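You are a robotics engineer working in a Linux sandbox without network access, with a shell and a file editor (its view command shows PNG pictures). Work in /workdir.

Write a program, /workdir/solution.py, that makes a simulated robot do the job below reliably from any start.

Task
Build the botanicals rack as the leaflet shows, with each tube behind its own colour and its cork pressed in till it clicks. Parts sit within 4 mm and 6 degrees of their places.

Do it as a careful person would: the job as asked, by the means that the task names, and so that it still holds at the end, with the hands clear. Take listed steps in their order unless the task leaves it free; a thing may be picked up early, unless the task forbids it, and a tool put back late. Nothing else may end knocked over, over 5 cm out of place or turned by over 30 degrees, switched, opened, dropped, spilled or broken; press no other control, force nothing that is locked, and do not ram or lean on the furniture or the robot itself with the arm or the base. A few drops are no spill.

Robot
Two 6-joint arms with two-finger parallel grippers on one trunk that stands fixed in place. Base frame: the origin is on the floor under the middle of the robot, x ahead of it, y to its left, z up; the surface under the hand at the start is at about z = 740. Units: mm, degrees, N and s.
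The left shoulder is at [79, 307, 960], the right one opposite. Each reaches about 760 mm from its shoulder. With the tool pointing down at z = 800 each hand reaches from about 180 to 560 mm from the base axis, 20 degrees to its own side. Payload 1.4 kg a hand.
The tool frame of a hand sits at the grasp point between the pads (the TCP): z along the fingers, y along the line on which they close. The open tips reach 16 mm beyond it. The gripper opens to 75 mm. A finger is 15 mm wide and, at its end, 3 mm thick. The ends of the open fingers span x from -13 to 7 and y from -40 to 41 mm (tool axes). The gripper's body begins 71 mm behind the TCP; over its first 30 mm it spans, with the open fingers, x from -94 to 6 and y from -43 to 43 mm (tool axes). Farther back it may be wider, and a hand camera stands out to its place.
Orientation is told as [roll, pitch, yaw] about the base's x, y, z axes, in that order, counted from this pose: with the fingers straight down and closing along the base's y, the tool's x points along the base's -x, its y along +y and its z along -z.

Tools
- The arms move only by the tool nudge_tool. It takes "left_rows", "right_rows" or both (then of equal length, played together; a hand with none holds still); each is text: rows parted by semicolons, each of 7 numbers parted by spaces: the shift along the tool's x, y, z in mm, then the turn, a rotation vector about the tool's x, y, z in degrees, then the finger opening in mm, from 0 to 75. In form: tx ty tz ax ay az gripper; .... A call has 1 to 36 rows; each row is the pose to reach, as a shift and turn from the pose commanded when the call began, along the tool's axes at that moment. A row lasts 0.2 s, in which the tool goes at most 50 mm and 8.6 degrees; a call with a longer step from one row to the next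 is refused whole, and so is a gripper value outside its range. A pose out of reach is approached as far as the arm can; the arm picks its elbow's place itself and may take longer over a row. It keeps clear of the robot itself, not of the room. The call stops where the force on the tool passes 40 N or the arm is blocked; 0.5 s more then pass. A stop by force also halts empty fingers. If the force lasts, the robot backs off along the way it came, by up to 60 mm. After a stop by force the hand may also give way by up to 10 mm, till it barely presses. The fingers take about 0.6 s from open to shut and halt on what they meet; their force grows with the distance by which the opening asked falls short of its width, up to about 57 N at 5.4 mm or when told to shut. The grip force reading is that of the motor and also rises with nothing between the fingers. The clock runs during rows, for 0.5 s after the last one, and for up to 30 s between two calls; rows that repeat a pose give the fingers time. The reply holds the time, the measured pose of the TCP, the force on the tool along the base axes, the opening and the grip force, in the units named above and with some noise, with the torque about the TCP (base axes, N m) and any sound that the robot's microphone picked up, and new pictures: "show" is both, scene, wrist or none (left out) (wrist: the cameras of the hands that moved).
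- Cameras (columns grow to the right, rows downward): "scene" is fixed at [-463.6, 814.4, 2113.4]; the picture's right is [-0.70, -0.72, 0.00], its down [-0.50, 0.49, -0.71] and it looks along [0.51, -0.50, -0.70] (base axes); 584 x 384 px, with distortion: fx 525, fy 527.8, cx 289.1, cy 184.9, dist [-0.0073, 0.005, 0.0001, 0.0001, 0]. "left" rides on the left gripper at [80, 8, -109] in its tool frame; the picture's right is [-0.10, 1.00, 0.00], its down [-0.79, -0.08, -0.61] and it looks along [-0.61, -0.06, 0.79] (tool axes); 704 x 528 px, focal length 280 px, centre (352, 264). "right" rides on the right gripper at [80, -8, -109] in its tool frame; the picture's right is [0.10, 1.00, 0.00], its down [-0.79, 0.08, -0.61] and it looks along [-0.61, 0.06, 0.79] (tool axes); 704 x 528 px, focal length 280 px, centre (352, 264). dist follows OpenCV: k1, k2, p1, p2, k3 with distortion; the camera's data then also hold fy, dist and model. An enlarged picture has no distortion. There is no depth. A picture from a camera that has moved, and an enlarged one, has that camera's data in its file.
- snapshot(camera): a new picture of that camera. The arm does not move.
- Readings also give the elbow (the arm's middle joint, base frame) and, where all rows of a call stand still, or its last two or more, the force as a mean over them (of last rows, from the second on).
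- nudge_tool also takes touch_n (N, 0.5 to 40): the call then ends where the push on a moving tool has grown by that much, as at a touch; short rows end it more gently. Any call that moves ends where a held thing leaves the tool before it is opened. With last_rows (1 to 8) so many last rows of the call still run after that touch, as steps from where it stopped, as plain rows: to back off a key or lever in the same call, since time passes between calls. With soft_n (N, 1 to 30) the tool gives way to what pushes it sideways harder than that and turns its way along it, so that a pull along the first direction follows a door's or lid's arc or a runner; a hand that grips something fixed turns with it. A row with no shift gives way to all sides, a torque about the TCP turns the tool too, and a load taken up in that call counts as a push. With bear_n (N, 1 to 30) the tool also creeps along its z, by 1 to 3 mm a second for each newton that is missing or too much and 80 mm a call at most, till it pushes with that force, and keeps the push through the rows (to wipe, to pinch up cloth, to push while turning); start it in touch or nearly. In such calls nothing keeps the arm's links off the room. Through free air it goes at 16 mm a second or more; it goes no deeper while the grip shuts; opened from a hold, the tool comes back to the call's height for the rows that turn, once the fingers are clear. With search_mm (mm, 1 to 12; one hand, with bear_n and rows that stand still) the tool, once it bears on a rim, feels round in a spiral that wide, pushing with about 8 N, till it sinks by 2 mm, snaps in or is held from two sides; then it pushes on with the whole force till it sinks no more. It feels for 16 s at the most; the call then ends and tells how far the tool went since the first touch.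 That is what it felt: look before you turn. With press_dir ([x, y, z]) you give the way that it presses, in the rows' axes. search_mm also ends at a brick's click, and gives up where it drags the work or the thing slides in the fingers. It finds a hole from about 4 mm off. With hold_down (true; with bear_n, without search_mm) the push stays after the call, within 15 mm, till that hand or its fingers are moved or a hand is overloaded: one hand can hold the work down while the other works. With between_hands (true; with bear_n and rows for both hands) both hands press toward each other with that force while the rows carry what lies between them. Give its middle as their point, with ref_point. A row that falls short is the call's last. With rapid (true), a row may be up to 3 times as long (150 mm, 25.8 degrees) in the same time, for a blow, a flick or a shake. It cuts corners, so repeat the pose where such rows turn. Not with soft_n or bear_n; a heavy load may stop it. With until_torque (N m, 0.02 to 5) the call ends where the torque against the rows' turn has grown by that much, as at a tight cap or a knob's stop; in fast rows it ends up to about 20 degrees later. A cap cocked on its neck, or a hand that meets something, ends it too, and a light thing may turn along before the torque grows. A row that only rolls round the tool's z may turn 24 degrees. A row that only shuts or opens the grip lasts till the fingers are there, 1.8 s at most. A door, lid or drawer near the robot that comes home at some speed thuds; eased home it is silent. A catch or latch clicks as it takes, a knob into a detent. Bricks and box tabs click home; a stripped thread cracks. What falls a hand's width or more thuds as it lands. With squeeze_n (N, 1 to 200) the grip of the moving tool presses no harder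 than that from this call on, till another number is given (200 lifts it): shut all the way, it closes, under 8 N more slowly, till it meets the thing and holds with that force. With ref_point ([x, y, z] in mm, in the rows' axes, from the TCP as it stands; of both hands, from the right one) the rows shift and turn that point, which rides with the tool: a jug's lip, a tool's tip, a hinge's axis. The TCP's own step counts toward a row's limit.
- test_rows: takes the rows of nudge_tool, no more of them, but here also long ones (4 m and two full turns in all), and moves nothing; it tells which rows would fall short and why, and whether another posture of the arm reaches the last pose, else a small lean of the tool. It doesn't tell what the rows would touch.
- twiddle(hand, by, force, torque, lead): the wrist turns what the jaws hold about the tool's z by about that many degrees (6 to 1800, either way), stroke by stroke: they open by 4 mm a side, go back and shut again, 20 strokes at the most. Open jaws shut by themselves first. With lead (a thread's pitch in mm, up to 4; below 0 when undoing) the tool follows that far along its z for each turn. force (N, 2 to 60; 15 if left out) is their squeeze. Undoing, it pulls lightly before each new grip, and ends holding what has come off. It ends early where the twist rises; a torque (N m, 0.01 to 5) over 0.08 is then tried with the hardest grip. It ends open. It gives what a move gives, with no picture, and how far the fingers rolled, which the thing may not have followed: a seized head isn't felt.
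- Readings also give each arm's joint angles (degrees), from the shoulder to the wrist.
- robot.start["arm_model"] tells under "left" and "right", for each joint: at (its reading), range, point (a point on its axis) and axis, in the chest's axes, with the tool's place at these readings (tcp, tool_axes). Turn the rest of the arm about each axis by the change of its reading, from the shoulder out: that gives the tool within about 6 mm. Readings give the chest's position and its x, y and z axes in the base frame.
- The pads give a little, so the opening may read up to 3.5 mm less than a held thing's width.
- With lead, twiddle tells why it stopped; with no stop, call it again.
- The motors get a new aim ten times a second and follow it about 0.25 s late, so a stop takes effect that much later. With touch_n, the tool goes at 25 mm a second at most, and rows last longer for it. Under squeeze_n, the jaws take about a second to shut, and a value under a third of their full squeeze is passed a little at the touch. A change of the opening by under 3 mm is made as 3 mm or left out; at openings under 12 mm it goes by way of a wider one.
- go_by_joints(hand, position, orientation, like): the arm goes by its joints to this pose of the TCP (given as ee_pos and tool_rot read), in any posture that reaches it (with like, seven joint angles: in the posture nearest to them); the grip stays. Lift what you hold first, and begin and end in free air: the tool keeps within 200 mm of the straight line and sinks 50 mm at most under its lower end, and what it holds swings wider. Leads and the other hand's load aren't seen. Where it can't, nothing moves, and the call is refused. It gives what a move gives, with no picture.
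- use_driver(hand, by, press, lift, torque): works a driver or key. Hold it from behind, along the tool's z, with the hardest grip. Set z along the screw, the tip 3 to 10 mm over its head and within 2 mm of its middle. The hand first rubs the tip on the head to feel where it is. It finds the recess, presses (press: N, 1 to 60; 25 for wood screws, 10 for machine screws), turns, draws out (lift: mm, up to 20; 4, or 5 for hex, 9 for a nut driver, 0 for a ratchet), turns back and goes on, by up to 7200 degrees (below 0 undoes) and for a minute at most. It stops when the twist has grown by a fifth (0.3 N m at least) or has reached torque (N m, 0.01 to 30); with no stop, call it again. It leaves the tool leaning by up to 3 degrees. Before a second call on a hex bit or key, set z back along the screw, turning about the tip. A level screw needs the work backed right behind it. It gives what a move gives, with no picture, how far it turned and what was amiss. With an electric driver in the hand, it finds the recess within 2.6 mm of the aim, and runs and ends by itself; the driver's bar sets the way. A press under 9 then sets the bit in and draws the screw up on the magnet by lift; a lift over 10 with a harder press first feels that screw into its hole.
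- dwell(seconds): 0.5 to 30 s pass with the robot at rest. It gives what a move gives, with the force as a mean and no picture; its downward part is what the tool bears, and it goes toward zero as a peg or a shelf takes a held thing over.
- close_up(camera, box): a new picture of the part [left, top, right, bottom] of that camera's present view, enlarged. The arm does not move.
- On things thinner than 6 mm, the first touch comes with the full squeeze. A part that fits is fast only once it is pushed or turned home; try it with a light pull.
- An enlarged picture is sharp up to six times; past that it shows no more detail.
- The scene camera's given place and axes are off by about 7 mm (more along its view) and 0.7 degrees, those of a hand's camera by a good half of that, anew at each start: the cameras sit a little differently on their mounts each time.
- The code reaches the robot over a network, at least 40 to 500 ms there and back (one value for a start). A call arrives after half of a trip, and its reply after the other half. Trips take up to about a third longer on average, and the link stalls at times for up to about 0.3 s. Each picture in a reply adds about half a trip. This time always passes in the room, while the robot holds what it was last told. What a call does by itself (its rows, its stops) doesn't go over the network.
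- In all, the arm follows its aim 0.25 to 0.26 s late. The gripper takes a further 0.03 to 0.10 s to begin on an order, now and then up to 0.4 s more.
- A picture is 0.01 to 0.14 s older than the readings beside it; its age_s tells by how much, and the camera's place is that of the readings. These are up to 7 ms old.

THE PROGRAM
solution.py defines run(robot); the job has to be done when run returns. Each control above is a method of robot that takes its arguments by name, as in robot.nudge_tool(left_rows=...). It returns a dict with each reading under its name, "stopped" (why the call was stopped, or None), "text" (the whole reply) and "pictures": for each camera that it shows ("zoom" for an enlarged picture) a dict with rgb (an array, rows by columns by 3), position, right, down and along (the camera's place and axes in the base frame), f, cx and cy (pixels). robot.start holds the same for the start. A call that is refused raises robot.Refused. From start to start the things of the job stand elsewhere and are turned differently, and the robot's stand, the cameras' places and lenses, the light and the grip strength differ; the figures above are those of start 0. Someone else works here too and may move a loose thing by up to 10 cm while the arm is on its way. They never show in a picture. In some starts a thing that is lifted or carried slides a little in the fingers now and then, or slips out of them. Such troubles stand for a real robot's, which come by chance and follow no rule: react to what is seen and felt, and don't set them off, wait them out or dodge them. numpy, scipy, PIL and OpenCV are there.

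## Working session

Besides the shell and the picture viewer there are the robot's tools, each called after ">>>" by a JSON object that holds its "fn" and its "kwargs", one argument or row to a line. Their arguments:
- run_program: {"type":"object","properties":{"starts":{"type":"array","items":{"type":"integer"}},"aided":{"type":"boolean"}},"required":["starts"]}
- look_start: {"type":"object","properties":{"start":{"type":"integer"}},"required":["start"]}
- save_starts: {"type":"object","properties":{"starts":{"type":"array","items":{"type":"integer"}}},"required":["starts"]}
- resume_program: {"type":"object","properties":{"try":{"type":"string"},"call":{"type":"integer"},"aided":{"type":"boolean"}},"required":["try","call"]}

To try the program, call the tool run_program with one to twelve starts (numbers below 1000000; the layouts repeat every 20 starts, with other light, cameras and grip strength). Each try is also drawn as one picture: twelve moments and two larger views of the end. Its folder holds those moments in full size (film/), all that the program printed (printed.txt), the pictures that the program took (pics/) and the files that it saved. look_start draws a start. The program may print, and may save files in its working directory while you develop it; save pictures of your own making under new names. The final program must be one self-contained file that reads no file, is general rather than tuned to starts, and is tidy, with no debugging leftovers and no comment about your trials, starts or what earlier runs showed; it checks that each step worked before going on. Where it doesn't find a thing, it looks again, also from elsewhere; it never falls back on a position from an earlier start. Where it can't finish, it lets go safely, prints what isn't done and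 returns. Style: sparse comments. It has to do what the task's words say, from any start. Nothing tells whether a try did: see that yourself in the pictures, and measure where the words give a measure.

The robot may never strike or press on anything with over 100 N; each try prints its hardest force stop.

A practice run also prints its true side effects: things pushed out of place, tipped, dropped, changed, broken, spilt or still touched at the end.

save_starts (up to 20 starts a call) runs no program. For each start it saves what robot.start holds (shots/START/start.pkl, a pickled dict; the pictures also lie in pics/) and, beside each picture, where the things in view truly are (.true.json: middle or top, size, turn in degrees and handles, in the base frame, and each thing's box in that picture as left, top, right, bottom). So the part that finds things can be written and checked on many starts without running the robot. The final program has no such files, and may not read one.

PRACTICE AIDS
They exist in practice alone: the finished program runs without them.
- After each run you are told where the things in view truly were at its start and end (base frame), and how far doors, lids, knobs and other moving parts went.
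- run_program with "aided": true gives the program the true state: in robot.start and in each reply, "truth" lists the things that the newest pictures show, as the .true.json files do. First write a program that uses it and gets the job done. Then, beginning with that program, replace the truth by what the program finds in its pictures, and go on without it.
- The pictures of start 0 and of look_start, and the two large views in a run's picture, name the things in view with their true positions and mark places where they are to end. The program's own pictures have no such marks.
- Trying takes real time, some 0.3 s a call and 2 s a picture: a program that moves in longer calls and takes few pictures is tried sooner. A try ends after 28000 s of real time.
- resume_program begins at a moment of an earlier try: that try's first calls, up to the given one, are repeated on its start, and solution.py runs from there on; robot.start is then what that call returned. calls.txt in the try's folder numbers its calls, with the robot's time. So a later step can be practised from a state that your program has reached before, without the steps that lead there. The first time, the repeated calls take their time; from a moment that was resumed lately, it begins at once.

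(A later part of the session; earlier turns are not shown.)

```bash
cd /workdir; cp solution.py /tmp/solution_044.py; cp -r dev /tmp/dev_bak_044; ls runs/044_start204 runs/044_start204/film; ls runs/044_start204/pics | tail -8; cat runs/044_start204/printed.txt; tail -3 runs/044_start204/calls.txt | cut -c1-200
```

```text
runs/044_start204:
calls.txt
film
film.png
pics
printed.txt
solution.py

runs/044_start204/film:
00_0s.png
01_51s.png
02_94s.png
03_154s.png
04_251s.png
05_387s.png
06_538s.png
07_740s.png
08_917s.png
09_1129s.png
10_1324s.png
11_1568s.png
841_right.json
841_right.png
842_zoom.json
842_zoom.png
870_right.json
870_right.png
871_zoom.json
871_zoom.png
Trouble: the rail is not where it was
806 1562.7 s snapshot
807 1563.3 s close_up
808 1567.4 s nudge_tool
```

View /workdir/runs/044_start204/film.png

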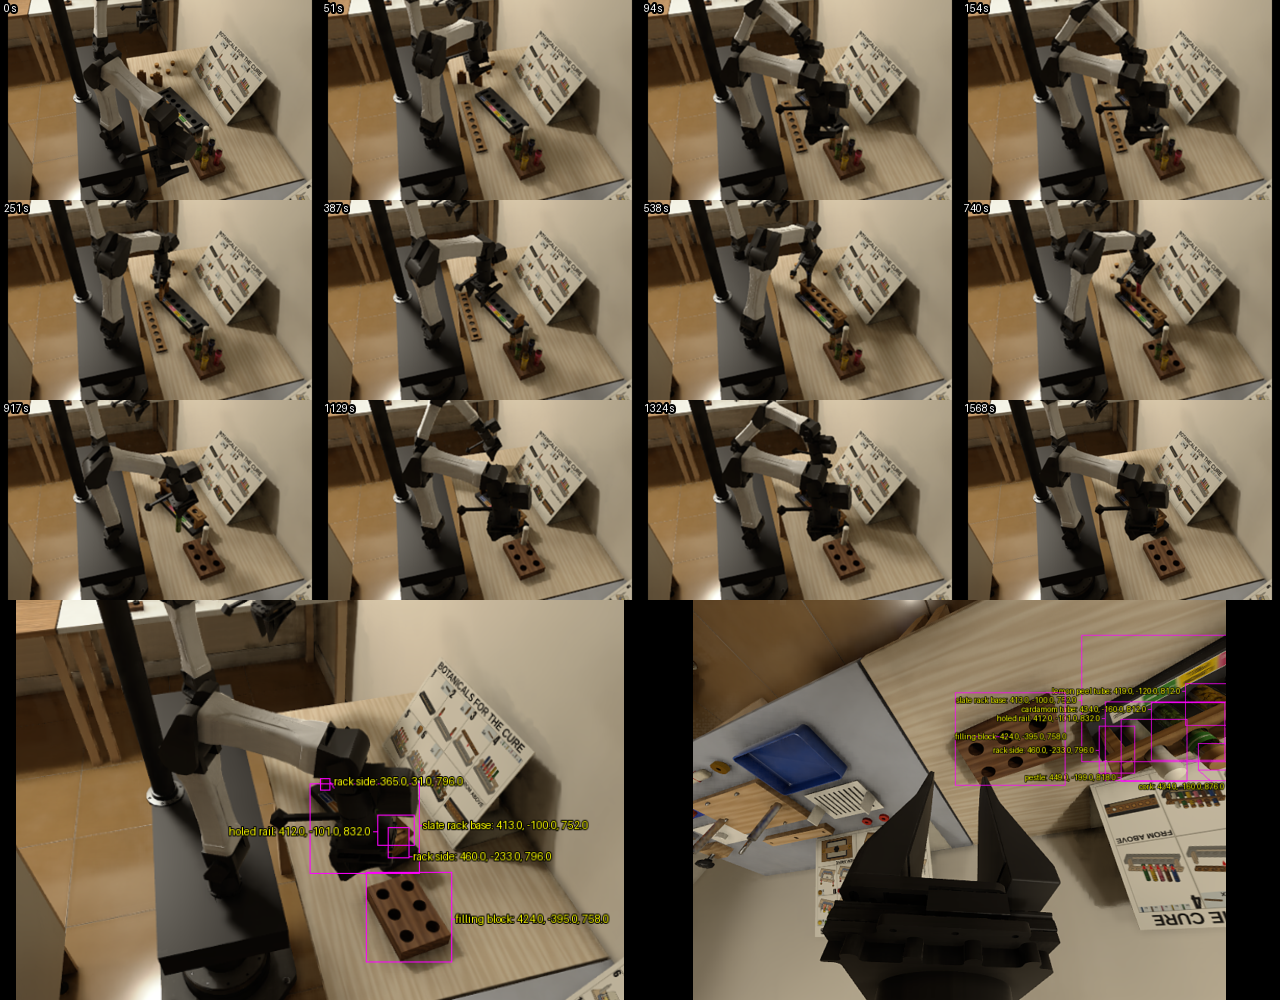

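```bash
cd /workdir; ls runs | tail -15; ls runs/044_start204/pics | tail -30; cat runs/044_start204/printed.txt; diff solution.py /tmp/solution_044.py && echo same
```

```text
043_start177
043_start178
043_start179
043_start183
043_start192
044_start200
044_start201
044_start202
044_start203
044_start204
044_start205
044_start206
044_start207
044_start208
044_start209
791_zoom.json
791_zoom.png
794_left.json
794_left.png
795_zoom.json
795_zoom.png
821_right.json
821_right.png
824_right.json
824_right.png
825_zoom.json
825_zoom.png
831_zoom.json
831_zoom.png
835_right.json
835_right.png
836_zoom.json
836_zoom.png
838_right.json
838_right.png
839_zoom.json
839_zoom.png
841_right.json
841_right.png
842_zoom.json
842_zoom.png
870_right.json
870_right.png
871_zoom.json
871_zoom.png
Trouble: the rail is not where it was
same
```

View /workdir/runs/044_start204/pics/870_right.png

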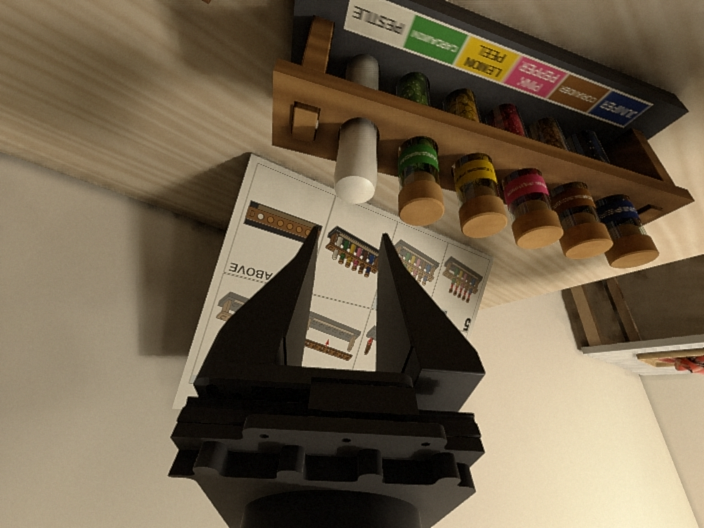

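>>> {"fn": "run_program", "kwargs": {
  "starts": [210,211,212,213,214,215,216,217,218,219]
}}

```text
start 210: the program ran to its end; ended at 1244 s after 752 calls; force stops 0; side effects: none; picture: runs/045_start210/film.png
truly, at the start (base frame, mm): slate rack base middle [470.0, -48.0, 752.0], turned -85.0 degrees; rack side middle [394.0, 198.0, 786.0], turned -68.0 degrees; rack side middle [346.0, 273.0, 786.0], turned -115.0 degrees; holed rail middle [330.0, -15.0, 746.0], turned -88.0 degrees; juniper tube middle [549.0, -353.0, 807.0], turned -117.0 degrees; coriander tube middle [521.0, -276.0, 807.0], turned -117.0 degrees; pink pepper tube middle [524.0, -402.0, 807.0], turned -117.0 degrees; lemon peel tube middle [470.0, -374.0, 807.0], turned -117.0 degrees; cardamom tube middle [495.0, -325.0, 807.0], turned -117.0 degrees; pestle middle [574.0, -304.0, 813.0], turned -117.0 degrees; cork middle [515.0, 163.0, 753.0], turned -54.0 degrees; cork middle [449.0, 254.0, 753.0], turned -106.0 degrees; cork middle [522.0, 330.0, 753.0], turned -119.0 degrees; cork middle [554.0, 225.0, 753.0], turned -103.0 degrees; cork middle [522.0, 277.0, 753.0], turned -90.0 degrees; filling block middle [522.0, -339.0, 758.0], turned -117.0 degrees
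truly, at the end (base frame, mm): slate rack base middle [469.0, -48.0, 752.0], turned -85.0 degrees; rack side middle [482.0, -188.0, 796.0], turned -84.0 degrees; rack side middle [458.0, 92.0, 796.0], turned -85.0 degrees; holed rail middle [470.0, -49.0, 832.0], turned -85.0 degrees; juniper tube middle [461.0, 57.0, 812.0], turned -58.0 degrees; coriander tube middle [464.0, 14.0, 812.0], turned -67.0 degrees; pink pepper tube middle [467.0, -27.0, 813.0], turned -65.0 degrees; lemon peel tube middle [471.0, -69.0, 812.0], turned -73.0 degrees; cardamom tube middle [475.0, -111.0, 812.0], turned -84.0 degrees; pestle middle [479.0, -153.0, 818.0], turned -45.0 degrees; cork middle [467.0, -27.0, 876.0], turned -68.0 degrees; cork middle [464.0, 14.0, 876.0], turned -131.0 degrees; cork middle [461.0, 57.0, 876.0], turned -155.0 degrees; cork middle [475.0, -111.0, 876.0], turned -139.0 degrees; cork middle [471.0, -69.0, 876.0], turned -135.0 degrees; filling block middle [522.0, -339.0, 758.0], turned -117.0 degrees

start 211: the program ran to its end; ended at 1480 s after 738 calls; force stops 0; side effects: none; picture: runs/045_start211/film.png
truly, at the start (base frame, mm): slate rack base middle [460.0, -34.0, 752.0], turned -81.0 degrees; rack side middle [324.0, 231.0, 786.0], turned -63.0 degrees; rack side middle [331.0, 283.0, 786.0], turned -94.0 degrees; holed rail middle [317.0, 7.0, 746.0], turned 87.0 degrees; juniper tube middle [435.0, -358.0, 807.0], turned -98.0 degrees; coriander tube middle [383.0, -295.0, 807.0], turned -98.0 degrees; pink pepper tube middle [427.0, -412.0, 807.0], turned -98.0 degrees; lemon peel tube middle [368.0, -404.0, 807.0], turned -98.0 degrees; cardamom tube middle [375.0, -350.0, 807.0], turned -98.0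 degrees; pestle middle [442.0, -303.0, 813.0], turned -98.0 degrees; cork middle [583.0, 146.0, 753.0], turned 92.0 degrees; cork middle [606.0, 240.0, 753.0], turned -51.0 degrees; cork middle [394.0, 248.0, 753.0], turned -93.0 degrees; cork middle [474.0, 183.0, 753.0], turned -41.0 degrees; cork middle [442.0, 290.0, 753.0], turned -171.0 degrees; filling block middle [405.0, -354.0, 758.0], turned -98.0 degrees
truly, at the end (base frame, mm): slate rack base middle [460.0, -34.0, 752.0], turned -81.0 degrees; rack side middle [481.0, -172.0, 796.0], turned -81.0 degrees; rack side middle [438.0, 105.0, 796.0], turned -81.0 degrees; holed rail middle [459.0, -33.0, 832.0], turned 99.0 degrees; juniper tube middle [442.0, 70.0, 812.0], turned -52.0 degrees; coriander tube middle [450.0, 29.0, 812.0], turned -22.0 degrees; pink pepper tube middle [456.0, -12.0, 812.0], turned -40.0 degrees; lemon peel tube middle [462.0, -54.0, 812.0], turned -51.0 degrees; cardamom tube middle [470.0, -95.0, 812.0], turned -62.0 degrees; pestle middle [476.0, -138.0, 818.0], turned -43.0 degrees; cork middle [470.0, -95.0, 876.0], turned 67.0 degrees; cork middle [442.0, 70.0, 876.0], turned -73.0 degrees; cork middle [456.0, -12.0, 876.0], turned -123.0 degrees; cork middle [450.0, 29.0, 876.0], turned -53.0 degrees; cork middle [462.0, -54.0, 876.0], turned 147.0 degrees; filling block middle [405.0, -354.0, 758.0], turned -98.0 degrees

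start 212: the program ran to its end; ended at 1381 s after 765 calls; force stops 0; side effects: none; picture: runs/045_start212/film.png
truly, at the start (base frame, mm): slate rack base middle [426.0, 6.0, 752.0], turned -103.0 degrees; rack side middle [292.0, 216.0, 786.0], turned -106.0 degrees; rack side middle [275.0, 274.0, 786.0], turned -108.0 degrees; holed rail middle [269.0, 11.0, 746.0], turned -91.0 degrees; juniper tube middle [427.0, -294.0, 807.0], turned -119.0 degrees; coriander tube middle [401.0, -217.0, 807.0], turned -119.0 degrees; pink pepper tube middle [400.0, -342.0, 807.0], turned -119.0 degrees; lemon peel tube middle [348.0, -313.0, 807.0], turned -119.0 degrees; cardamom tube middle [374.0, -265.0, 807.0], turned -119.0 degrees; pestle middle [454.0, -246.0, 813.0], turned -119.0 degrees; cork middle [430.0, 207.0, 753.0], turned -72.0 degrees; cork middle [362.0, 255.0, 753.0], turned -79.0 degrees; cork middle [512.0, 387.0, 753.0], turned -79.0 degrees; cork middle [451.0, 257.0, 753.0], turned -83.0 degrees; cork middle [401.0, 328.0, 753.0], turned -70.0 degrees; filling block middle [401.0, -280.0, 758.0], turned -119.0 degrees
truly, at the end (base frame, mm): slate rack base middle [426.0, 6.0, 752.0], turned -103.0 degrees; rack side middle [457.0, 142.0, 796.0], turned -103.0 degrees; rack side middle [395.0, -131.0, 796.0], turned 77.0 degrees; holed rail middle [426.0, 6.0, 832.0], turned -103.0 degrees; juniper tube middle [448.0, 109.0, 812.0], turned -62.0 degrees; coriander tube middle [439.0, 67.0, 812.0], turned -114.0 degrees; pink pepper tube middle [430.0, 27.0, 812.0], turned -72.0 degrees; lemon peel tube middle [422.0, -15.0, 812.0], turned -84.0 degrees; cardamom tube middle [412.0, -56.0, 812.0], turned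 -93.0 degrees; pestle middle [402.0, -95.0, 818.0], turned -62.0 degrees; cork middle [448.0, 109.0, 876.0], turned -24.0 degrees; cork middle [439.0, 67.0, 876.0], turned -103.0 degrees; cork middle [412.0, -56.0, 876.0], turned -132.0 degrees; cork middle [422.0, -15.0, 876.0], turned -117.0 degrees; cork middle [430.0, 27.0, 876.0], turned -105.0 degrees; filling block middle [401.0, -280.0, 758.0], turned -119.0 degrees

start 213: the program ran to its end; ended at 1307 s after 765 calls; force stops 0; side effects: none; picture: runs/045_start213/film.png
truly, at the start (base frame, mm): slate rack base middle [499.0, 6.0, 752.0], turned 89.0 degrees; rack side middle [346.0, 202.0, 786.0], turned -106.0 degrees; rack side middle [333.0, 274.0, 786.0], turned -78.0 degrees; holed rail middle [347.0, -22.0, 746.0], turned -82.0 degrees; juniper tube middle [520.0, -320.0, 807.0], turned -100.0 degrees; coriander tube middle [471.0, -255.0, 807.0], turned -100.0 degrees; pink pepper tube middle [511.0, -374.0, 807.0], turned -100.0 degrees; lemon peel tube middle [452.0, -364.0, 807.0], turned -100.0 degrees; cardamom tube middle [461.0, -310.0, 807.0], turned -100.0 degrees; pestle middle [530.0, -266.0, 813.0], turned -100.0 degrees; cork middle [575.0, 249.0, 753.0], turned -128.0 degrees; cork middle [381.0, 332.0, 753.0], turned -95.0 degrees; cork middle [589.0, 328.0, 753.0], turned -53.0 degrees; cork middle [472.0, 261.0, 753.0], turned -63.0 degrees; cork middle [484.0, 360.0, 753.0], turned -96.0 degrees; curing dish middle [372.0, -735.0, 758.0], turned -90.0 degrees
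truly, at the end (base frame, mm): slate rack base middle [499.0, 6.0, 752.0], turned 89.0 degrees; rack side middle [500.0, 147.0, 796.0], turned -91.0 degrees; rack side middle [497.0, -133.0, 796.0], turned 89.0 degrees; holed rail middle [498.0, 7.0, 832.0], turned -90.0 degrees; juniper tube middle [497.0, -98.0, 812.0], turned -74.0 degrees; coriander tube middle [498.0, -56.0, 812.0], turned -81.0 degrees; pink pepper tube middle [499.0, -14.0, 812.0], turned -60.0 degrees; lemon peel tube middle [498.0, 28.0, 812.0], turned -51.0 degrees; cardamom tube middle [500.0, 70.0, 812.0], turned -60.0 degrees; pestle middle [500.0, 111.0, 818.0], turned -91.0 degrees; cork middle [499.0, -14.0, 876.0], turned -149.0 degrees; cork middle [500.0, 70.0, 876.0], turned -136.0 degrees; cork middle [498.0, -56.0, 876.0], turned -93.0 degrees; cork middle [498.0, 28.0, 876.0], turned -93.0 degrees; cork middle [497.0, -98.0, 876.0], turned -146.0 degrees; filling block middle [491.0, -315.0, 758.0], turned -100.0 degrees

start 214: the program ran to its end; ended at 1763 s after 917 calls; force stops 0; side effects: none; picture: runs/045_start214/film.png
truly, at the start (base frame, mm): slate rack base middle [434.0, -8.0, 752.0], turned -95.0 degrees; rack side middle [303.0, 160.0, 786.0], turned -97.0 degrees; rack side middle [267.0, 230.0, 786.0], turned -69.0 degrees; holed rail middle [320.0, -39.0, 746.0], turned -88.0 degrees; juniper tube middle [386.0, -346.0, 807.0], turned -83.0 degrees; coriander tube middle [319.0, -299.0, 807.0], turned -83.0 degrees; pink pepper tube middle [393.0, -400.0, 807.0], turned -83.0 degrees; lemon peel tube middle [334.0, -408.0, 807.0], turned -83.0 degrees; cardamom tube middle [327.0, -353.0, 807.0], turned -83.0 degrees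; pestle middle [379.0, -291.0, 813.0], turned -83.0 degrees; cork middle [532.0, 217.0, 753.0], turned 50.0 degrees; cork middle [401.0, 202.0, 753.0], turned -109.0 degrees; cork middle [521.0, 322.0, 753.0], turned -102.0 degrees; cork middle [405.0, 276.0, 753.0], turned -99.0 degrees; cork middle [456.0, 294.0, 753.0], turned -79.0 degrees; filling block middle [356.0, -349.0, 758.0], turned -83.0 degrees
truly, at the end (base frame, mm): slate rack base middle [434.0, -8.0, 752.0], turned -95.0 degrees; rack side middle [445.0, 132.0, 796.0], turned -95.0 degrees; rack side middle [423.0, -148.0, 796.0], turned 85.0 degrees; holed rail middle [434.0, -8.0, 832.0], turned -95.0 degrees; juniper tube middle [442.0, 97.0, 812.0], turned -58.0 degrees; coriander tube middle [439.0, 56.0, 812.0], turned -105.0 degrees; pink pepper tube middle [436.0, 13.0, 812.0], turned -14.0 degrees; lemon peel tube middle [433.0, -29.0, 812.0], turned -4.0 degrees; cardamom tube middle [429.0, -70.0, 812.0], turned -36.0 degrees; pestle middle [425.0, -114.0, 818.0], turned -25.0 degrees; cork middle [439.0, 56.0, 876.0], turned -74.0 degrees; cork middle [433.0, -29.0, 876.0], turned -102.0 degrees; cork middle [442.0, 97.0, 876.0], turned 156.0 degrees; cork middle [436.0, 13.0, 876.0], turned -133.0 degrees; cork middle [429.0, -70.0, 876.0], turned -123.0 degrees; filling block middle [356.0, -349.0, 758.0], turned -83.0 degrees
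Trouble: the blue has slipped
Trouble: the left arm was stopped on its way: stopped in row 6 (left hand): the held thing left the tool; the commanded pose is now the measured one

start 215: the program ran to its end; ended at 1356 s after 778 calls; force stops 0; side effects: none; picture: runs/045_start215/film.png
truly, at the start (base frame, mm): slate rack base middle [494.0, -17.0, 752.0], turned -68.0 degrees; rack side middle [381.0, 192.0, 786.0], turned -117.0 degrees; rack side middle [355.0, 312.0, 786.0], turned -100.0 degrees; holed rail middle [324.0, -116.0, 746.0], turned 86.0 degrees; juniper tube middle [496.0, -295.0, 807.0], turned -87.0 degrees; coriander tube middle [433.0, -243.0, 807.0], turned -87.0 degrees; pink pepper tube middle [499.0, -350.0, 807.0], turned -87.0 degrees; lemon peel tube middle [439.0, -352.0, 807.0], turned -87.0 degrees; cardamom tube middle [436.0, -298.0, 807.0], turned -87.0 degrees; pestle middle [493.0, -240.0, 813.0], turned -87.0 degrees; cork middle [460.0, 193.0, 753.0], turned -93.0 degrees; cork middle [435.0, 248.0, 753.0], turned -79.0 degrees; cork middle [374.0, 356.0, 753.0], turned 98.0 degrees; cork middle [620.0, 191.0, 753.0], turned -100.0 degrees; cork middle [620.0, 275.0, 753.0], turned -62.0 degrees; filling block middle [466.0, -296.0, 758.0], turned -87.0 degrees
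truly, at the end (base frame, mm): slate rack base middle [494.0, -16.0, 752.0], turned -68.0 degrees; rack side middle [443.0, 113.0, 796.0], turned -68.0 degrees; rack side middle [546.0, -147.0, 796.0], turned -69.0 degrees; holed rail middle [495.0, -18.0, 832.0], turned 112.0 degrees; juniper tube middle [456.0, 81.0, 812.0], turned -58.0 degrees; coriander tube middle [471.0, 42.0, 812.0], turned -58.0 degrees; pink pepper tube middle [487.0, 3.0, 812.0], turned -48.0 degrees; lemon peel tube middle [501.0, -36.0, 812.0], turned -48.0 degrees; cardamom tube middle [518.0, -75.0, 812.0], turned -68.0 degrees; pestle middle [534.0, -114.0, 818.0], turned -28.0 degrees; cork middle [456.0, 81.0, 876.0], turned -160.0 degrees; cork middle [487.0, 3.0, 876.0], turned -107.0 degrees; cork middle [471.0, 42.0, 876.0], turned 49.0 degrees; cork middle [518.0, -75.0, 876.0], turned -128.0 degrees; cork middle [501.0, -36.0, 876.0], turned -99.0 degrees; filling block middle [466.0, -296.0, 758.0], turned -87.0 degrees

start 216: the program ran to its end; ended at 1263 s after 788 calls; force stops 0; side effects: none; picture: runs/045_start216/film.png
truly, at the start (base frame, mm): slate rack base middle [505.0, -3.0, 752.0], turned -90.0 degrees; rack side middle [335.0, 220.0, 786.0], turned -106.0 degrees; rack side middle [405.0, 254.0, 786.0], turned -81.0 degrees; holed rail middle [356.0, 15.0, 746.0], turned -90.0 degrees; juniper tube middle [410.0, -360.0, 807.0], turned -90.0 degrees; coriander tube middle [350.0, -305.0, 807.0], turned -90.0 degrees; pink pepper tube middle [411.0, -415.0, 807.0], turned -90.0 degrees; lemon peel tube middle [351.0, -415.0, 807.0], turned -90.0 degrees; cardamom tube middle [350.0, -360.0, 807.0], turned -90.0 degrees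; pestle middle [410.0, -305.0, 813.0], turned -90.0 degrees; cork middle [422.0, 140.0, 753.0], turned -91.0 degrees; cork middle [478.0, 249.0, 753.0], turned -64.0 degrees; cork middle [399.0, 333.0, 753.0], turned -92.0 degrees; cork middle [579.0, 203.0, 753.0], turned -30.0 degrees; cork middle [648.0, 196.0, 753.0], turned 79.0 degrees; filling block middle [380.0, -360.0, 758.0], turned -90.0 degrees
truly, at the end (base frame, mm): slate rack base middle [505.0, -3.0, 752.0], turned -90.0 degrees; rack side middle [505.0, 137.0, 796.0], turned -90.0 degrees; rack side middle [506.0, -143.0, 796.0], turned -90.0 degrees; holed rail middle [504.0, -3.0, 832.0], turned -90.0 degrees; juniper tube middle [504.0, 103.0, 812.0], turned 41.0 degrees; coriander tube middle [505.0, 60.0, 812.0], turned 21.0 degrees; pink pepper tube middle [504.0, 18.0, 812.0], turned -60.0 degrees; lemon peel tube middle [505.0, -23.0, 812.0], turned -90.0 degrees; cardamom tube middle [505.0, -67.0, 812.0], turned 11.0 degrees; pestle middle [506.0, -108.0, 818.0], turned -70.0 degrees; cork middle [505.0, -67.0, 876.0], turned -91.0 degrees; cork middle [505.0, -23.0, 876.0], turned -94.0 degrees; cork middle [505.0, 60.0, 876.0], turned -133.0 degrees; cork middle [504.0, 18.0, 876.0], turned -39.0 degrees; cork middle [504.0, 103.0, 876.0], turned 69.0 degrees; filling block middle [380.0, -360.0, 758.0], turned -90.0 degrees

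start 217: the program ran to its end; ended at 1303 s after 758 calls; force stops 0; side effects: none; picture: runs/045_start217/film.png
truly, at the start (base frame, mm): slate rack base middle [460.0, -48.0, 752.0], turned 86.0 degrees; rack side middle [319.0, 110.0, 786.0], turned -84.0 degrees; rack side middle [345.0, 228.0, 786.0], turned -89.0 degrees; holed rail middle [289.0, -88.0, 746.0], turned -84.0 degrees; juniper tube middle [519.0, -365.0, 807.0], turned -101.0 degrees; coriander tube middle [470.0, -300.0, 807.0], turned -101.0 degrees; pink pepper tube middle [508.0, -419.0, 807.0], turned -101.0 degrees; lemon peel tube middle [449.0, -408.0, 807.0], turned -101.0 degrees; cardamom tube middle [460.0, -354.0, 807.0], turned -101.0 degrees; pestle middle [529.0, -311.0, 813.0], turned -101.0 degrees; cork middle [314.0, 151.0, 753.0], turned -99.0 degrees; cork middle [414.0, 207.0, 753.0], turned -81.0 degrees; cork middle [433.0, 304.0, 753.0], turned -52.0 degrees; cork middle [530.0, 152.0, 753.0], turned -108.0 degrees; cork middle [461.0, 185.0, 753.0], turned -83.0 degrees; filling block middle [489.0, -359.0, 758.0], turned -101.0 degrees
truly, at the end (base frame, mm): slate rack base middle [460.0, -48.0, 752.0], turned 86.0 degrees; rack side middle [450.0, -188.0, 796.0], turned -94.0 degrees; rack side middle [470.0, 91.0, 796.0], turned -94.0 degrees; holed rail middle [460.0, -49.0, 832.0], turned -94.0 degrees; juniper tube middle [452.0, -154.0, 812.0], turned -75.0 degrees; coriander tube middle [456.0, -111.0, 812.0], turned -74.0 degrees; pink pepper tube middle [458.0, -68.0, 812.0], turned -59.0 degrees; lemon peel tube middle [462.0, -27.0, 812.0], turned -43.0 degrees; cardamom tube middle [465.0, 14.0, 812.0], turned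 -54.0 degrees; pestle middle [467.0, 55.0, 818.0], turned -104.0 degrees; cork middle [452.0, -154.0, 876.0], turned -143.0 degrees; cork middle [462.0, -27.0, 876.0], turned -116.0 degrees; cork middle [458.0, -68.0, 876.0], turned -116.0 degrees; cork middle [465.0, 14.0, 876.0], turned -32.0 degrees; cork middle [456.0, -111.0, 876.0], turned -107.0 degrees; filling block middle [489.0, -359.0, 758.0], turned -101.0 degrees

start 218: the program ran to its end; ended at 1420 s after 777 calls; force stops 0; side effects: none; picture: runs/045_start218/film.png
truly, at the start (base frame, mm): slate rack base middle [520.0, -49.0, 752.0], turned 91.0 degrees; rack side middle [294.0, 178.0, 786.0], turned -117.0 degrees; rack side middle [341.0, 315.0, 786.0], turned -61.0 degrees; holed rail middle [340.0, -57.0, 746.0], turned 78.0 degrees; juniper tube middle [456.0, -338.0, 807.0], turned -86.0 degrees; coriander tube middle [392.0, -288.0, 807.0], turned -86.0 degrees; pink pepper tube middle [460.0, -393.0, 807.0], turned -86.0 degrees; lemon peel tube middle [401.0, -398.0, 807.0], turned -86.0 degrees; cardamom tube middle [396.0, -343.0, 807.0], turned -86.0 degrees; pestle middle [452.0, -283.0, 813.0], turned -86.0 degrees; cork middle [527.0, 169.0, 753.0], turned -149.0 degrees; cork middle [378.0, 183.0, 753.0], turned -117.0 degrees; cork middle [402.0, 264.0, 753.0], turned -84.0 degrees; cork middle [585.0, 222.0, 753.0], turned -55.0 degrees; filling block middle [426.0, -340.0, 758.0], turned -86.0 degrees; curing dish middle [322.0, -785.0, 758.0], turned -90.0 degrees
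truly, at the end (base frame, mm): slate rack base middle [520.0, -49.0, 752.0], turned 91.0 degrees; rack side middle [523.0, -189.0, 796.0], turned 91.0 degrees; rack side middle [516.0, 91.0, 796.0], turned -89.0 degrees; holed rail middle [519.0, -49.0, 832.0], turned 92.0 degrees; juniper tube middle [522.0, -155.0, 812.0], turned -59.0 degrees; coriander tube middle [521.0, -111.0, 812.0], turned -70.0 degrees; pink pepper tube middle [520.0, -69.0, 812.0], turned -48.0 degrees; lemon peel tube middle [519.0, -27.0, 812.0], turned -38.0 degrees; cardamom tube middle [517.0, 14.0, 812.0], turned 15.0 degrees; pestle middle [517.0, 56.0, 818.0], turned -59.0 degrees; cork middle [519.0, -27.0, 876.0], turned -148.0 degrees; cork middle [522.0, -155.0, 876.0], turned -156.0 degrees; cork middle [517.0, 14.0, 876.0], turned -153.0 degrees; cork middle [521.0, -111.0, 876.0], turned -85.0 degrees; cork middle [520.0, -69.0, 876.0], turned -151.0 degrees; filling block middle [426.0, -340.0, 758.0], turned -86.0 degrees

start 219: the program ran to its end; ended at 1499 s after 832 calls; force stops 0; side effects: none; picture: runs/045_start219/film.png
truly, at the start (base frame, mm): slate rack base middle [505.0, 13.0, 752.0], turned -85.0 degrees; rack side middle [340.0, 258.0, 786.0], turned -74.0 degrees; rack side middle [376.0, 364.0, 786.0], turned -89.0 degrees; holed rail middle [348.0, 10.0, 746.0], turned -100.0 degrees; juniper tube middle [477.0, -287.0, 807.0], turned -89.0 degrees; coriander tube middle [416.0, -234.0, 807.0], turned -89.0 degrees; pink pepper tube middle [478.0, -342.0, 807.0], turned -89.0 degrees; lemon peel tube middle [418.0, -343.0, 807.0], turned -89.0 degrees; cardamom tube middle [417.0, -288.0, 807.0], turned -89.0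 degrees; pestle middle [476.0, -232.0, 813.0], turned -89.0 degrees; cork middle [409.0, 223.0, 753.0], turned -84.0 degrees; cork middle [353.0, 206.0, 753.0], turned -66.0 degrees; cork middle [576.0, 240.0, 753.0], turned -75.0 degrees; cork middle [500.0, 248.0, 753.0], turned -102.0 degrees; cork middle [470.0, 322.0, 753.0], turned -104.0 degrees; filling block middle [447.0, -288.0, 758.0], turned -89.0 degrees
truly, at the end (base frame, mm): slate rack base middle [505.0, 13.0, 752.0], turned -85.0 degrees; rack side middle [518.0, -126.0, 796.0], turned 95.0 degrees; rack side middle [492.0, 152.0, 796.0], turned -85.0 degrees; holed rail middle [505.0, 13.0, 832.0], turned -85.0 degrees; juniper tube middle [495.0, 117.0, 812.0], turned -59.0 degrees; coriander tube middle [499.0, 76.0, 812.0], turned -4.0 degrees; pink pepper tube middle [504.0, 34.0, 812.0], turned -35.0 degrees; lemon peel tube middle [506.0, -8.0, 812.0], turned -43.0 degrees; cardamom tube middle [510.0, -50.0, 812.0], turned -64.0 degrees; pestle middle [516.0, -92.0, 818.0], turned -75.0 degrees; cork middle [499.0, 76.0, 876.0], turned -100.0 degrees; cork middle [510.0, -50.0, 876.0], turned -102.0 degrees; cork middle [504.0, 34.0, 876.0], turned -100.0 degrees; cork middle [506.0, -8.0, 876.0], turned -128.0 degrees; cork middle [495.0, 117.0, 876.0], turned -129.0 degrees; filling block middle [447.0, -288.0, 758.0], turned -89.0 degrees
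Trouble: the blue has slipped
```

```bash
cd /workdir; for s in 214 219; do echo == $s; cat runs/045_start$s/printed.txt; grep -n -i -E "left the tool|thud|slid|slip" runs/045_start$s/calls.txt | cut -c1-260 | head; done; ls runs/045_start214; head -5 runs/045_start214/calls.txt | cut -c1-300; for d in runs/044_start* runs/045_start*; do echo $d $(grep -c -i click $d/calls.txt) $(grep -c -i thud $d/calls.txt); done
```

```text
== 214
Trouble: the blue has slipped
Trouble: the left arm was stopped on its way: stopped in row 6 (left hand): the held thing left the tool; the commanded pose is now the measured one
== 219
Trouble: the blue has slipped
calls.txt
film
film.png
pics
printed.txt
solution.py
1 2.7 s nudge_tool
2 6.1 s nudge_tool
3 8.6 s nudge_tool
4 8.7 s snapshot
5 11.0 s nudge_tool
runs/044_start200 0 0
runs/044_start201 0 0
runs/044_start202 0 0
runs/044_start203 0 0
runs/044_start204 0 0
runs/044_start205 0 0
runs/044_start206 0 0
runs/044_start207 0 0
runs/044_start208 0 0
runs/044_start209 0 0
runs/045_start210 0 0
runs/045_start211 0 0
runs/045_start212 0 0
runs/045_start213 0 0
runs/045_start214 0 0
runs/045_start215 0 0
runs/045_start216 0 0
runs/045_start217 0 0
runs/045_start218 0 0
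runs/045_start219 0 0
```

View /workdir/runs/045_start214/film.png

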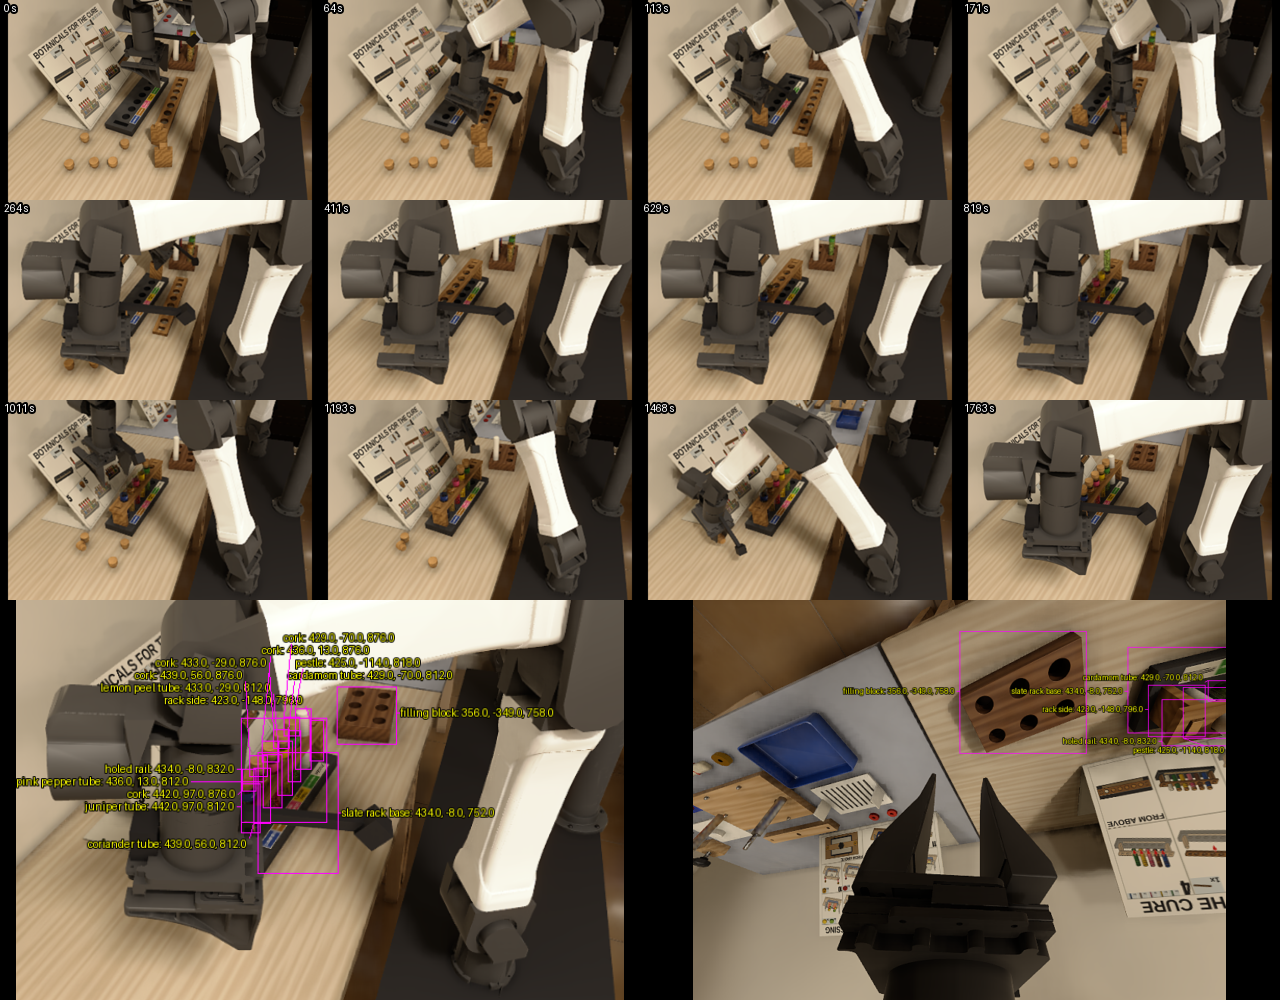

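```bash
cd /workdir; grep -n -B14 -A3 "has slipped" solution.py | sed -n 1,140p; ls runs/045_start214/pics/*_left.png | xargs -n1 basename | tr '\n' ' '; echo; ls runs/045_start214/pics/*_right.png | xargs -n1 basename | tr '\n' ' '
```

```text
1544-
1545-    def next_places(self):
1546-        """The open places of the leaflet's first unfinished step."""
1547-        places = self.open_places()
1548-        return [place for place in places if place.stage == places[0].stage]
1549-
1550-    def goal_of(self, place):
1551-        return self.named(place.holder).pose() @ place.seat
1552-
1553-    # ---- getting about
1554-
1555-    def check_grip(self, arm):
1556-        thing = self.held(arm)
1557-        if thing and not arm.hold.holds(arm.width()):
1558:            raise Trouble(f"the {thing.name} has slipped")
1559-
1560-    def travel(self, arm, goal):
1561-        held = self.held(arm)
--
1791-            arm.nudge((top + 30) * UP)
1792-            self.forget(thing)
1793-            raise Trouble(f"the fingers missed the {thing.name}")
1794-        holder, source = thing.holder, thing.pose()
1795-        arm.hold, arm.views = grip.at(grip.tool @ shift(miss[0], 0, miss[2])), []
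1796-        thing.put(arm.pose() @ inv(arm.hold.tool), arm)
1797-        self.tries_left = 0 if kind.righted else 2
1798-        arm.shoulder(grip.weight, thing.pose()[:3, 3])
1799-        arm.nudge(40 * UP)
1800-        if not grip.holds(arm.width()):
1801-            if arm.width() > 3:
1802-                self.touch_down(arm, thing.pose()[:3, 3], 40)
1803-            self.let_go(arm, thing, holder, source, grip.slack)
1804-            self.forget(thing)
1805:            raise Trouble(f"the {thing.name} has slipped")
1806-        if wary and not kind.righted:
1807-            self.see_held(arm, thing, arm.look_closely(apply(thing.pose(), kind.corners)))
1808-            if -(arm.hold.tool @ thing.local)[2, 3] > min(11, top / 2):
000_left.png 005_left.png 007_left.png 010_left.png 012_left.png 015_left.png 017_left.png 037_left.png 042_left.png 054_left.png 057_left.png 063_left.png 101_left.png 105_left.png 108_left.png 135_left.png 259_left.png 261_left.png 263_left.png 265_left.png 268_left.png 270_left.png 578_left.png 581_left.png 591_left.png 594_left.png 600_left.png 633_left.png 637_left.png 648_left.png 650_left.png 653_left.png 655_left.png 657_left.png 659_left.png 676_left.png 680_left.png 689_left.png 692_left.png 695_left.png 723_left.png 726_left.png 735_left.png 738_left.png 741_left.png 767_left.png 773_left.png 786_left.png 790_left.png 794_left.png 822_left.png 825_left.png 848_left.png 850_left.png 853_left.png 877_left.png 879_left.png 882_left.png 891_left.png 895_left.png 900_left.png 
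000_right.png 021_right.png 023_right.png 026_right.png 028_right.png 031_right.png 033_right.png 139_right.png 142_right.png 154_right.png 158_right.png 164_right.png 195_right.png 198_right.png 201_right.png 204_right.png 214_right.png 216_right.png 218_right.png 220_right.png 237_right.png 242_right.png 246_right.png 273_right.png 275_right.png 277_right.png 280_right.png 282_right.png 284_right.png 287_right.png 291_right.png 300_right.png 303_right.png 309_right.png 340_right.png 344_right.png 348_right.png 361_right.png 364_right.png 367_right.png 397_right.png 402_right.png 406_right.png 424_right.png 427_right.png 430_right.png 459_right.png 463_right.png 466_right.png 478_right.png 482_right.png 485_right.png 518_right.png 521_right.png 524_right.png 537_right.png 540_right.png 543_right.png 574_right.png 662_right.png 664_right.png 666_right.png 668_right.png 670_right.png 672_right.png 927_right.png 931_right.png 942_right.png 945_right.png 948_right.png 980_right.png 
```

```bash
cd /workdir; cat > /tmp/mont.py <<'E'
import sys,cv2,numpy as np
out=sys.argv[1]; fs=sys.argv[2:]
ims=[]
for f in fs:
    im=cv2.resize(cv2.imread(f),(528,396),interpolation=cv2.INTER_AREA)
    cv2.putText(im,f.split('/')[1][4:]+' '+f.split('/')[-1],(5,388),0,0.6,(0,255,255),2); ims.append(im)
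while len(ims)%3: ims.append(np.zeros_like(ims[0]))
cv2.imwrite(out,np.vstack([np.hstack(ims[i:i+3]) for i in range(0,len(ims),3)]))
E
P=runs/045_start214/pics; python3 /tmp/mont.py /tmp/m214.png $P/246_right.png $P/282_right.png $P/291_right.png $P/633_left.png $P/637_left.png $P/648_left.png $P/650_left.png $P/676_left.png $P/980_right.png; ls runs/045_start219/pics/*_right.png | xargs -n1 basename | tr '\n' ' '; sed -n 1770,1830p solution.py
```

```text
000_right.png 020_right.png 023_right.png 025_right.png 028_right.png 030_right.png 033_right.png 141_right.png 144_right.png 155_right.png 159_right.png 162_right.png 190_right.png 244_right.png 247_right.png 274_right.png 276_right.png 278_right.png 280_right.png 283_right.png 285_right.png 288_right.png 291_right.png 302_right.png 307_right.png 312_right.png 346_right.png 349_right.png 353_right.png 365_right.png 369_right.png 372_right.png 409_right.png 413_right.png 417_right.png 429_right.png 433_right.png 437_right.png 471_right.png 474_right.png 478_right.png 488_right.png 494_right.png 498_right.png 535_right.png 538_right.png 541_right.png 553_right.png 556_right.png 560_right.png 596_right.png 603_right.png 607_right.png 621_right.png 625_right.png 628_right.png 845_right.png 848_right.png 858_right.png 861_right.png 864_right.png 894_right.png             T = min(turned(kind, thing.pose()), key=lambda T: abs(wrap(yaw_of(T) - yaw_of(stance))))
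            x, y, z = apply(T, grip.tips)
            return standing(x, y, yaw_of(T if kind.period else stance), z + lift) @ shift(*-grip.tips) @ grip.tool

        self.use(arm)
        arm.opening = opening
        if kind is RAIL and arm.room(grasp(100)) > 2:
            self.travel(arm, grasp(100))
            self.see_standing(arm, thing)
        self.travel(arm, grasp(top + 30))
        self.see_standing(arm, thing)
        arm.settle(grasp(top + 12), 2, 1, 3)
        if arm.move(grasp(6), pace=15, touch_n=15)["stopped"]:
            raise Trouble(f"the hand met something over the {thing.name}")
        self.see_closely(arm, thing)
        if arm.settle(grasp()) > 3.5:
            raise Trouble(f"the hand does not get to the {thing.name}")
        arm.grip(0)
        miss = apply(inv(grasp()), arm.pose()[:3, 3])
        if not grip.holds(arm.width()):
            arm.grip(opening)
            arm.nudge((top + 30) * UP)
            self.forget(thing)
            raise Trouble(f"the fingers missed the {thing.name}")
        holder, source = thing.holder, thing.pose()
        arm.hold, arm.views = grip.at(grip.tool @ shift(miss[0], 0, miss[2])), []
        thing.put(arm.pose() @ inv(arm.hold.tool), arm)
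        self.tries_left = 0 if kind.righted else 2
        arm.shoulder(grip.weight, thing.pose()[:3, 3])
        arm.nudge(40 * UP)
        if not grip.holds(arm.width()):
            if arm.width() > 3:
                self.touch_down(arm, thing.pose()[:3, 3], 40)
            self.let_go(arm, thing, holder, source, grip.slack)
            self.forget(thing)
            raise Trouble(f"the {thing.name} has slipped")
        if wary and not kind.righted:
            self.see_held(arm, thing, arm.look_closely(apply(thing.pose(), kind.corners)))
            if -(arm.hold.tool @ thing.local)[2, 3] > min(11, top / 2):
                self.touch_down(arm, thing.pose()[:3, 3], 40)
                self.let_go(arm, thing, holder, source, grip.slack)
                self.pick(arm, thing, grip, False)

    def let_go(self, arm, thing, holder, T, slack):
        """Relaxes the arm, opens the hand and lifts it clear of the part, which stays at T."""
        arm.push(-0.5 * UP, thing.pose()[:3, 3])
        arm.shoulder(-arm.hold.weight, thing.pose()[:3, 3])
        arm.grip(arm.hold.width + slack)
        thing.put(T, holder)
        arm.nudge((thing.kind.height - arm.hold.tips[2] + 35) * UP, 10)

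    def touch_down(self, arm, point, most):
        """Lowers the hand till it bears on something under the point; False if nothing is there."""
        return not all(arm.descend(shift(z=-2.5), point) for _ in range(int(most / 2.5) + 3))

    def put_down(self, arm, thing, stance):
        self.use(arm)
        self.travel(arm, shift(z=35) @ stance @ inv(thing.local))
        self.see_held(arm, thing, arm.look_closely(apply(thing.pose(), thing.kind.corners)))
        arm.settle(shift(z=10) @ stance @ inv(thing.local), 2, 0.6)
        if not self.touch_down(arm, stance[:3, 3], 25):
```

View /tmp/m214.png

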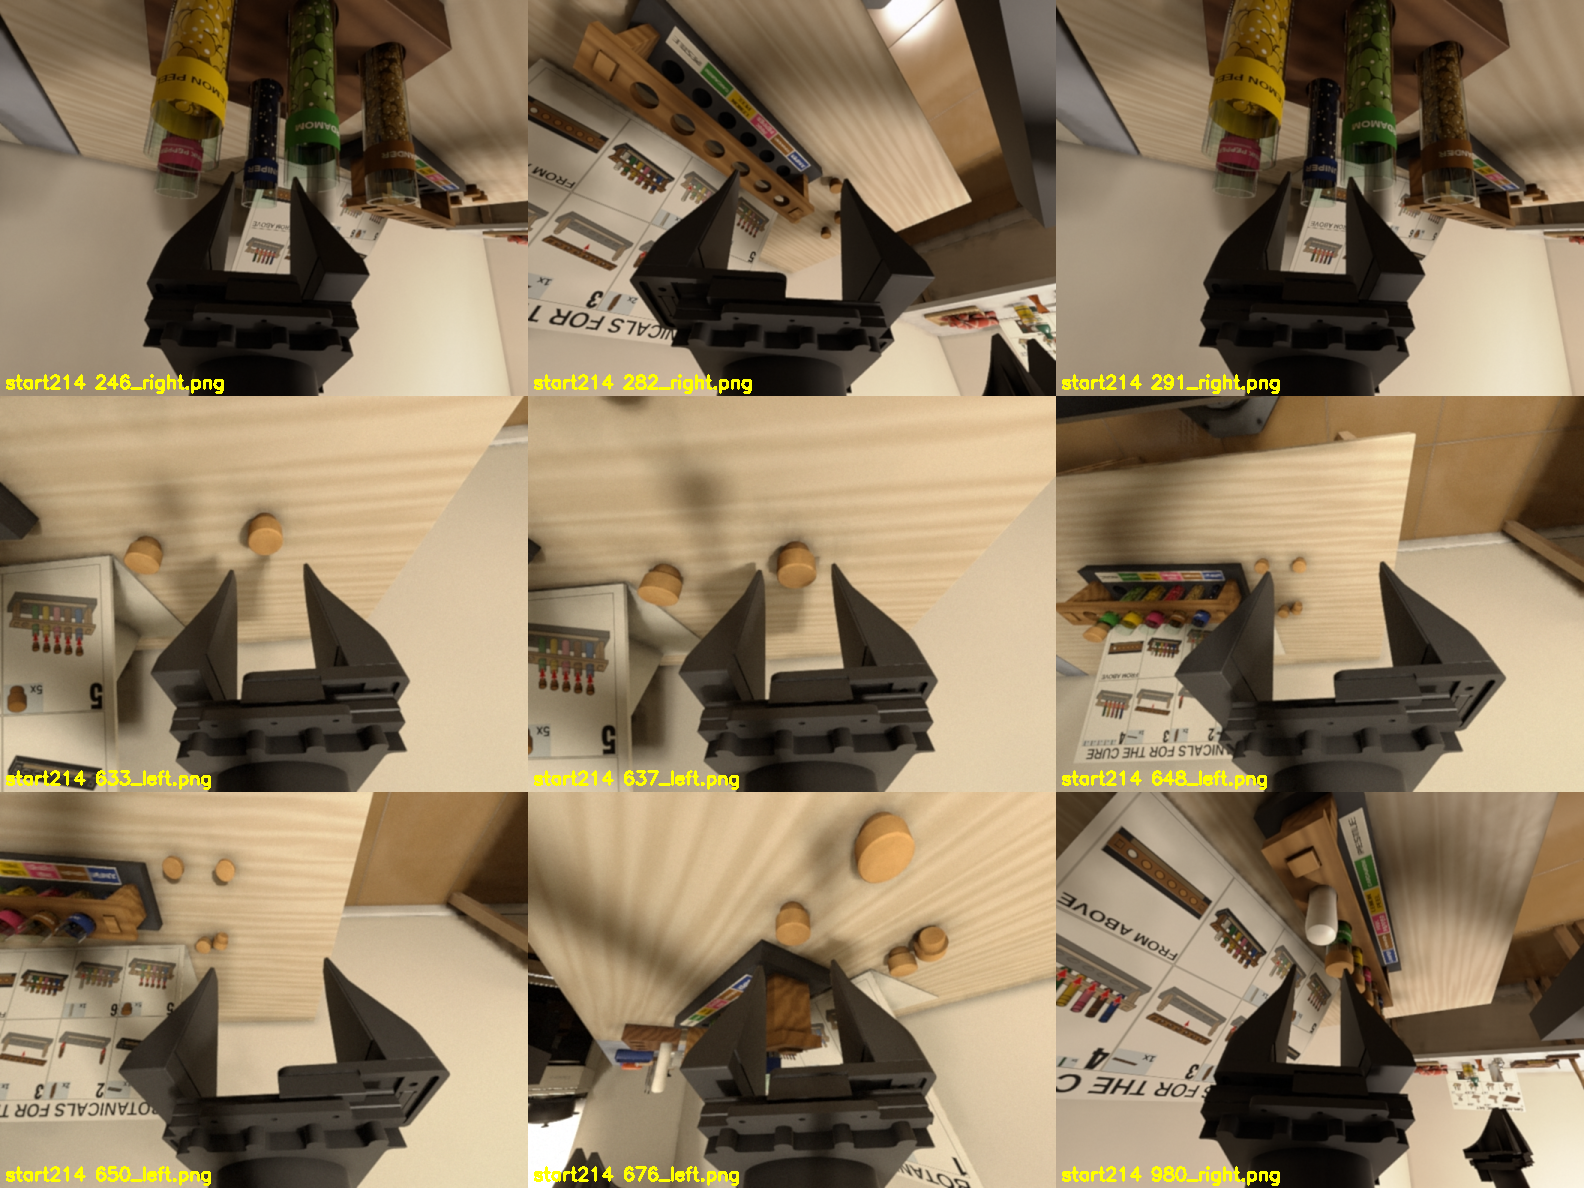

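```bash
cd /workdir; P=runs/045_start219/pics; Q=runs/045_start214/pics; python3 /tmp/mont.py /tmp/m219.png $P/247_right.png $P/291_right.png $P/894_right.png $Q/877_left.png $Q/900_left.png $Q/942_right.png; diff solution.py runs/045_start219/solution.py && echo "same file as tried"; grep -n -E "open\(|imread|pickle|truth|#D" solution.py | head
```

```text
same file as tried
```

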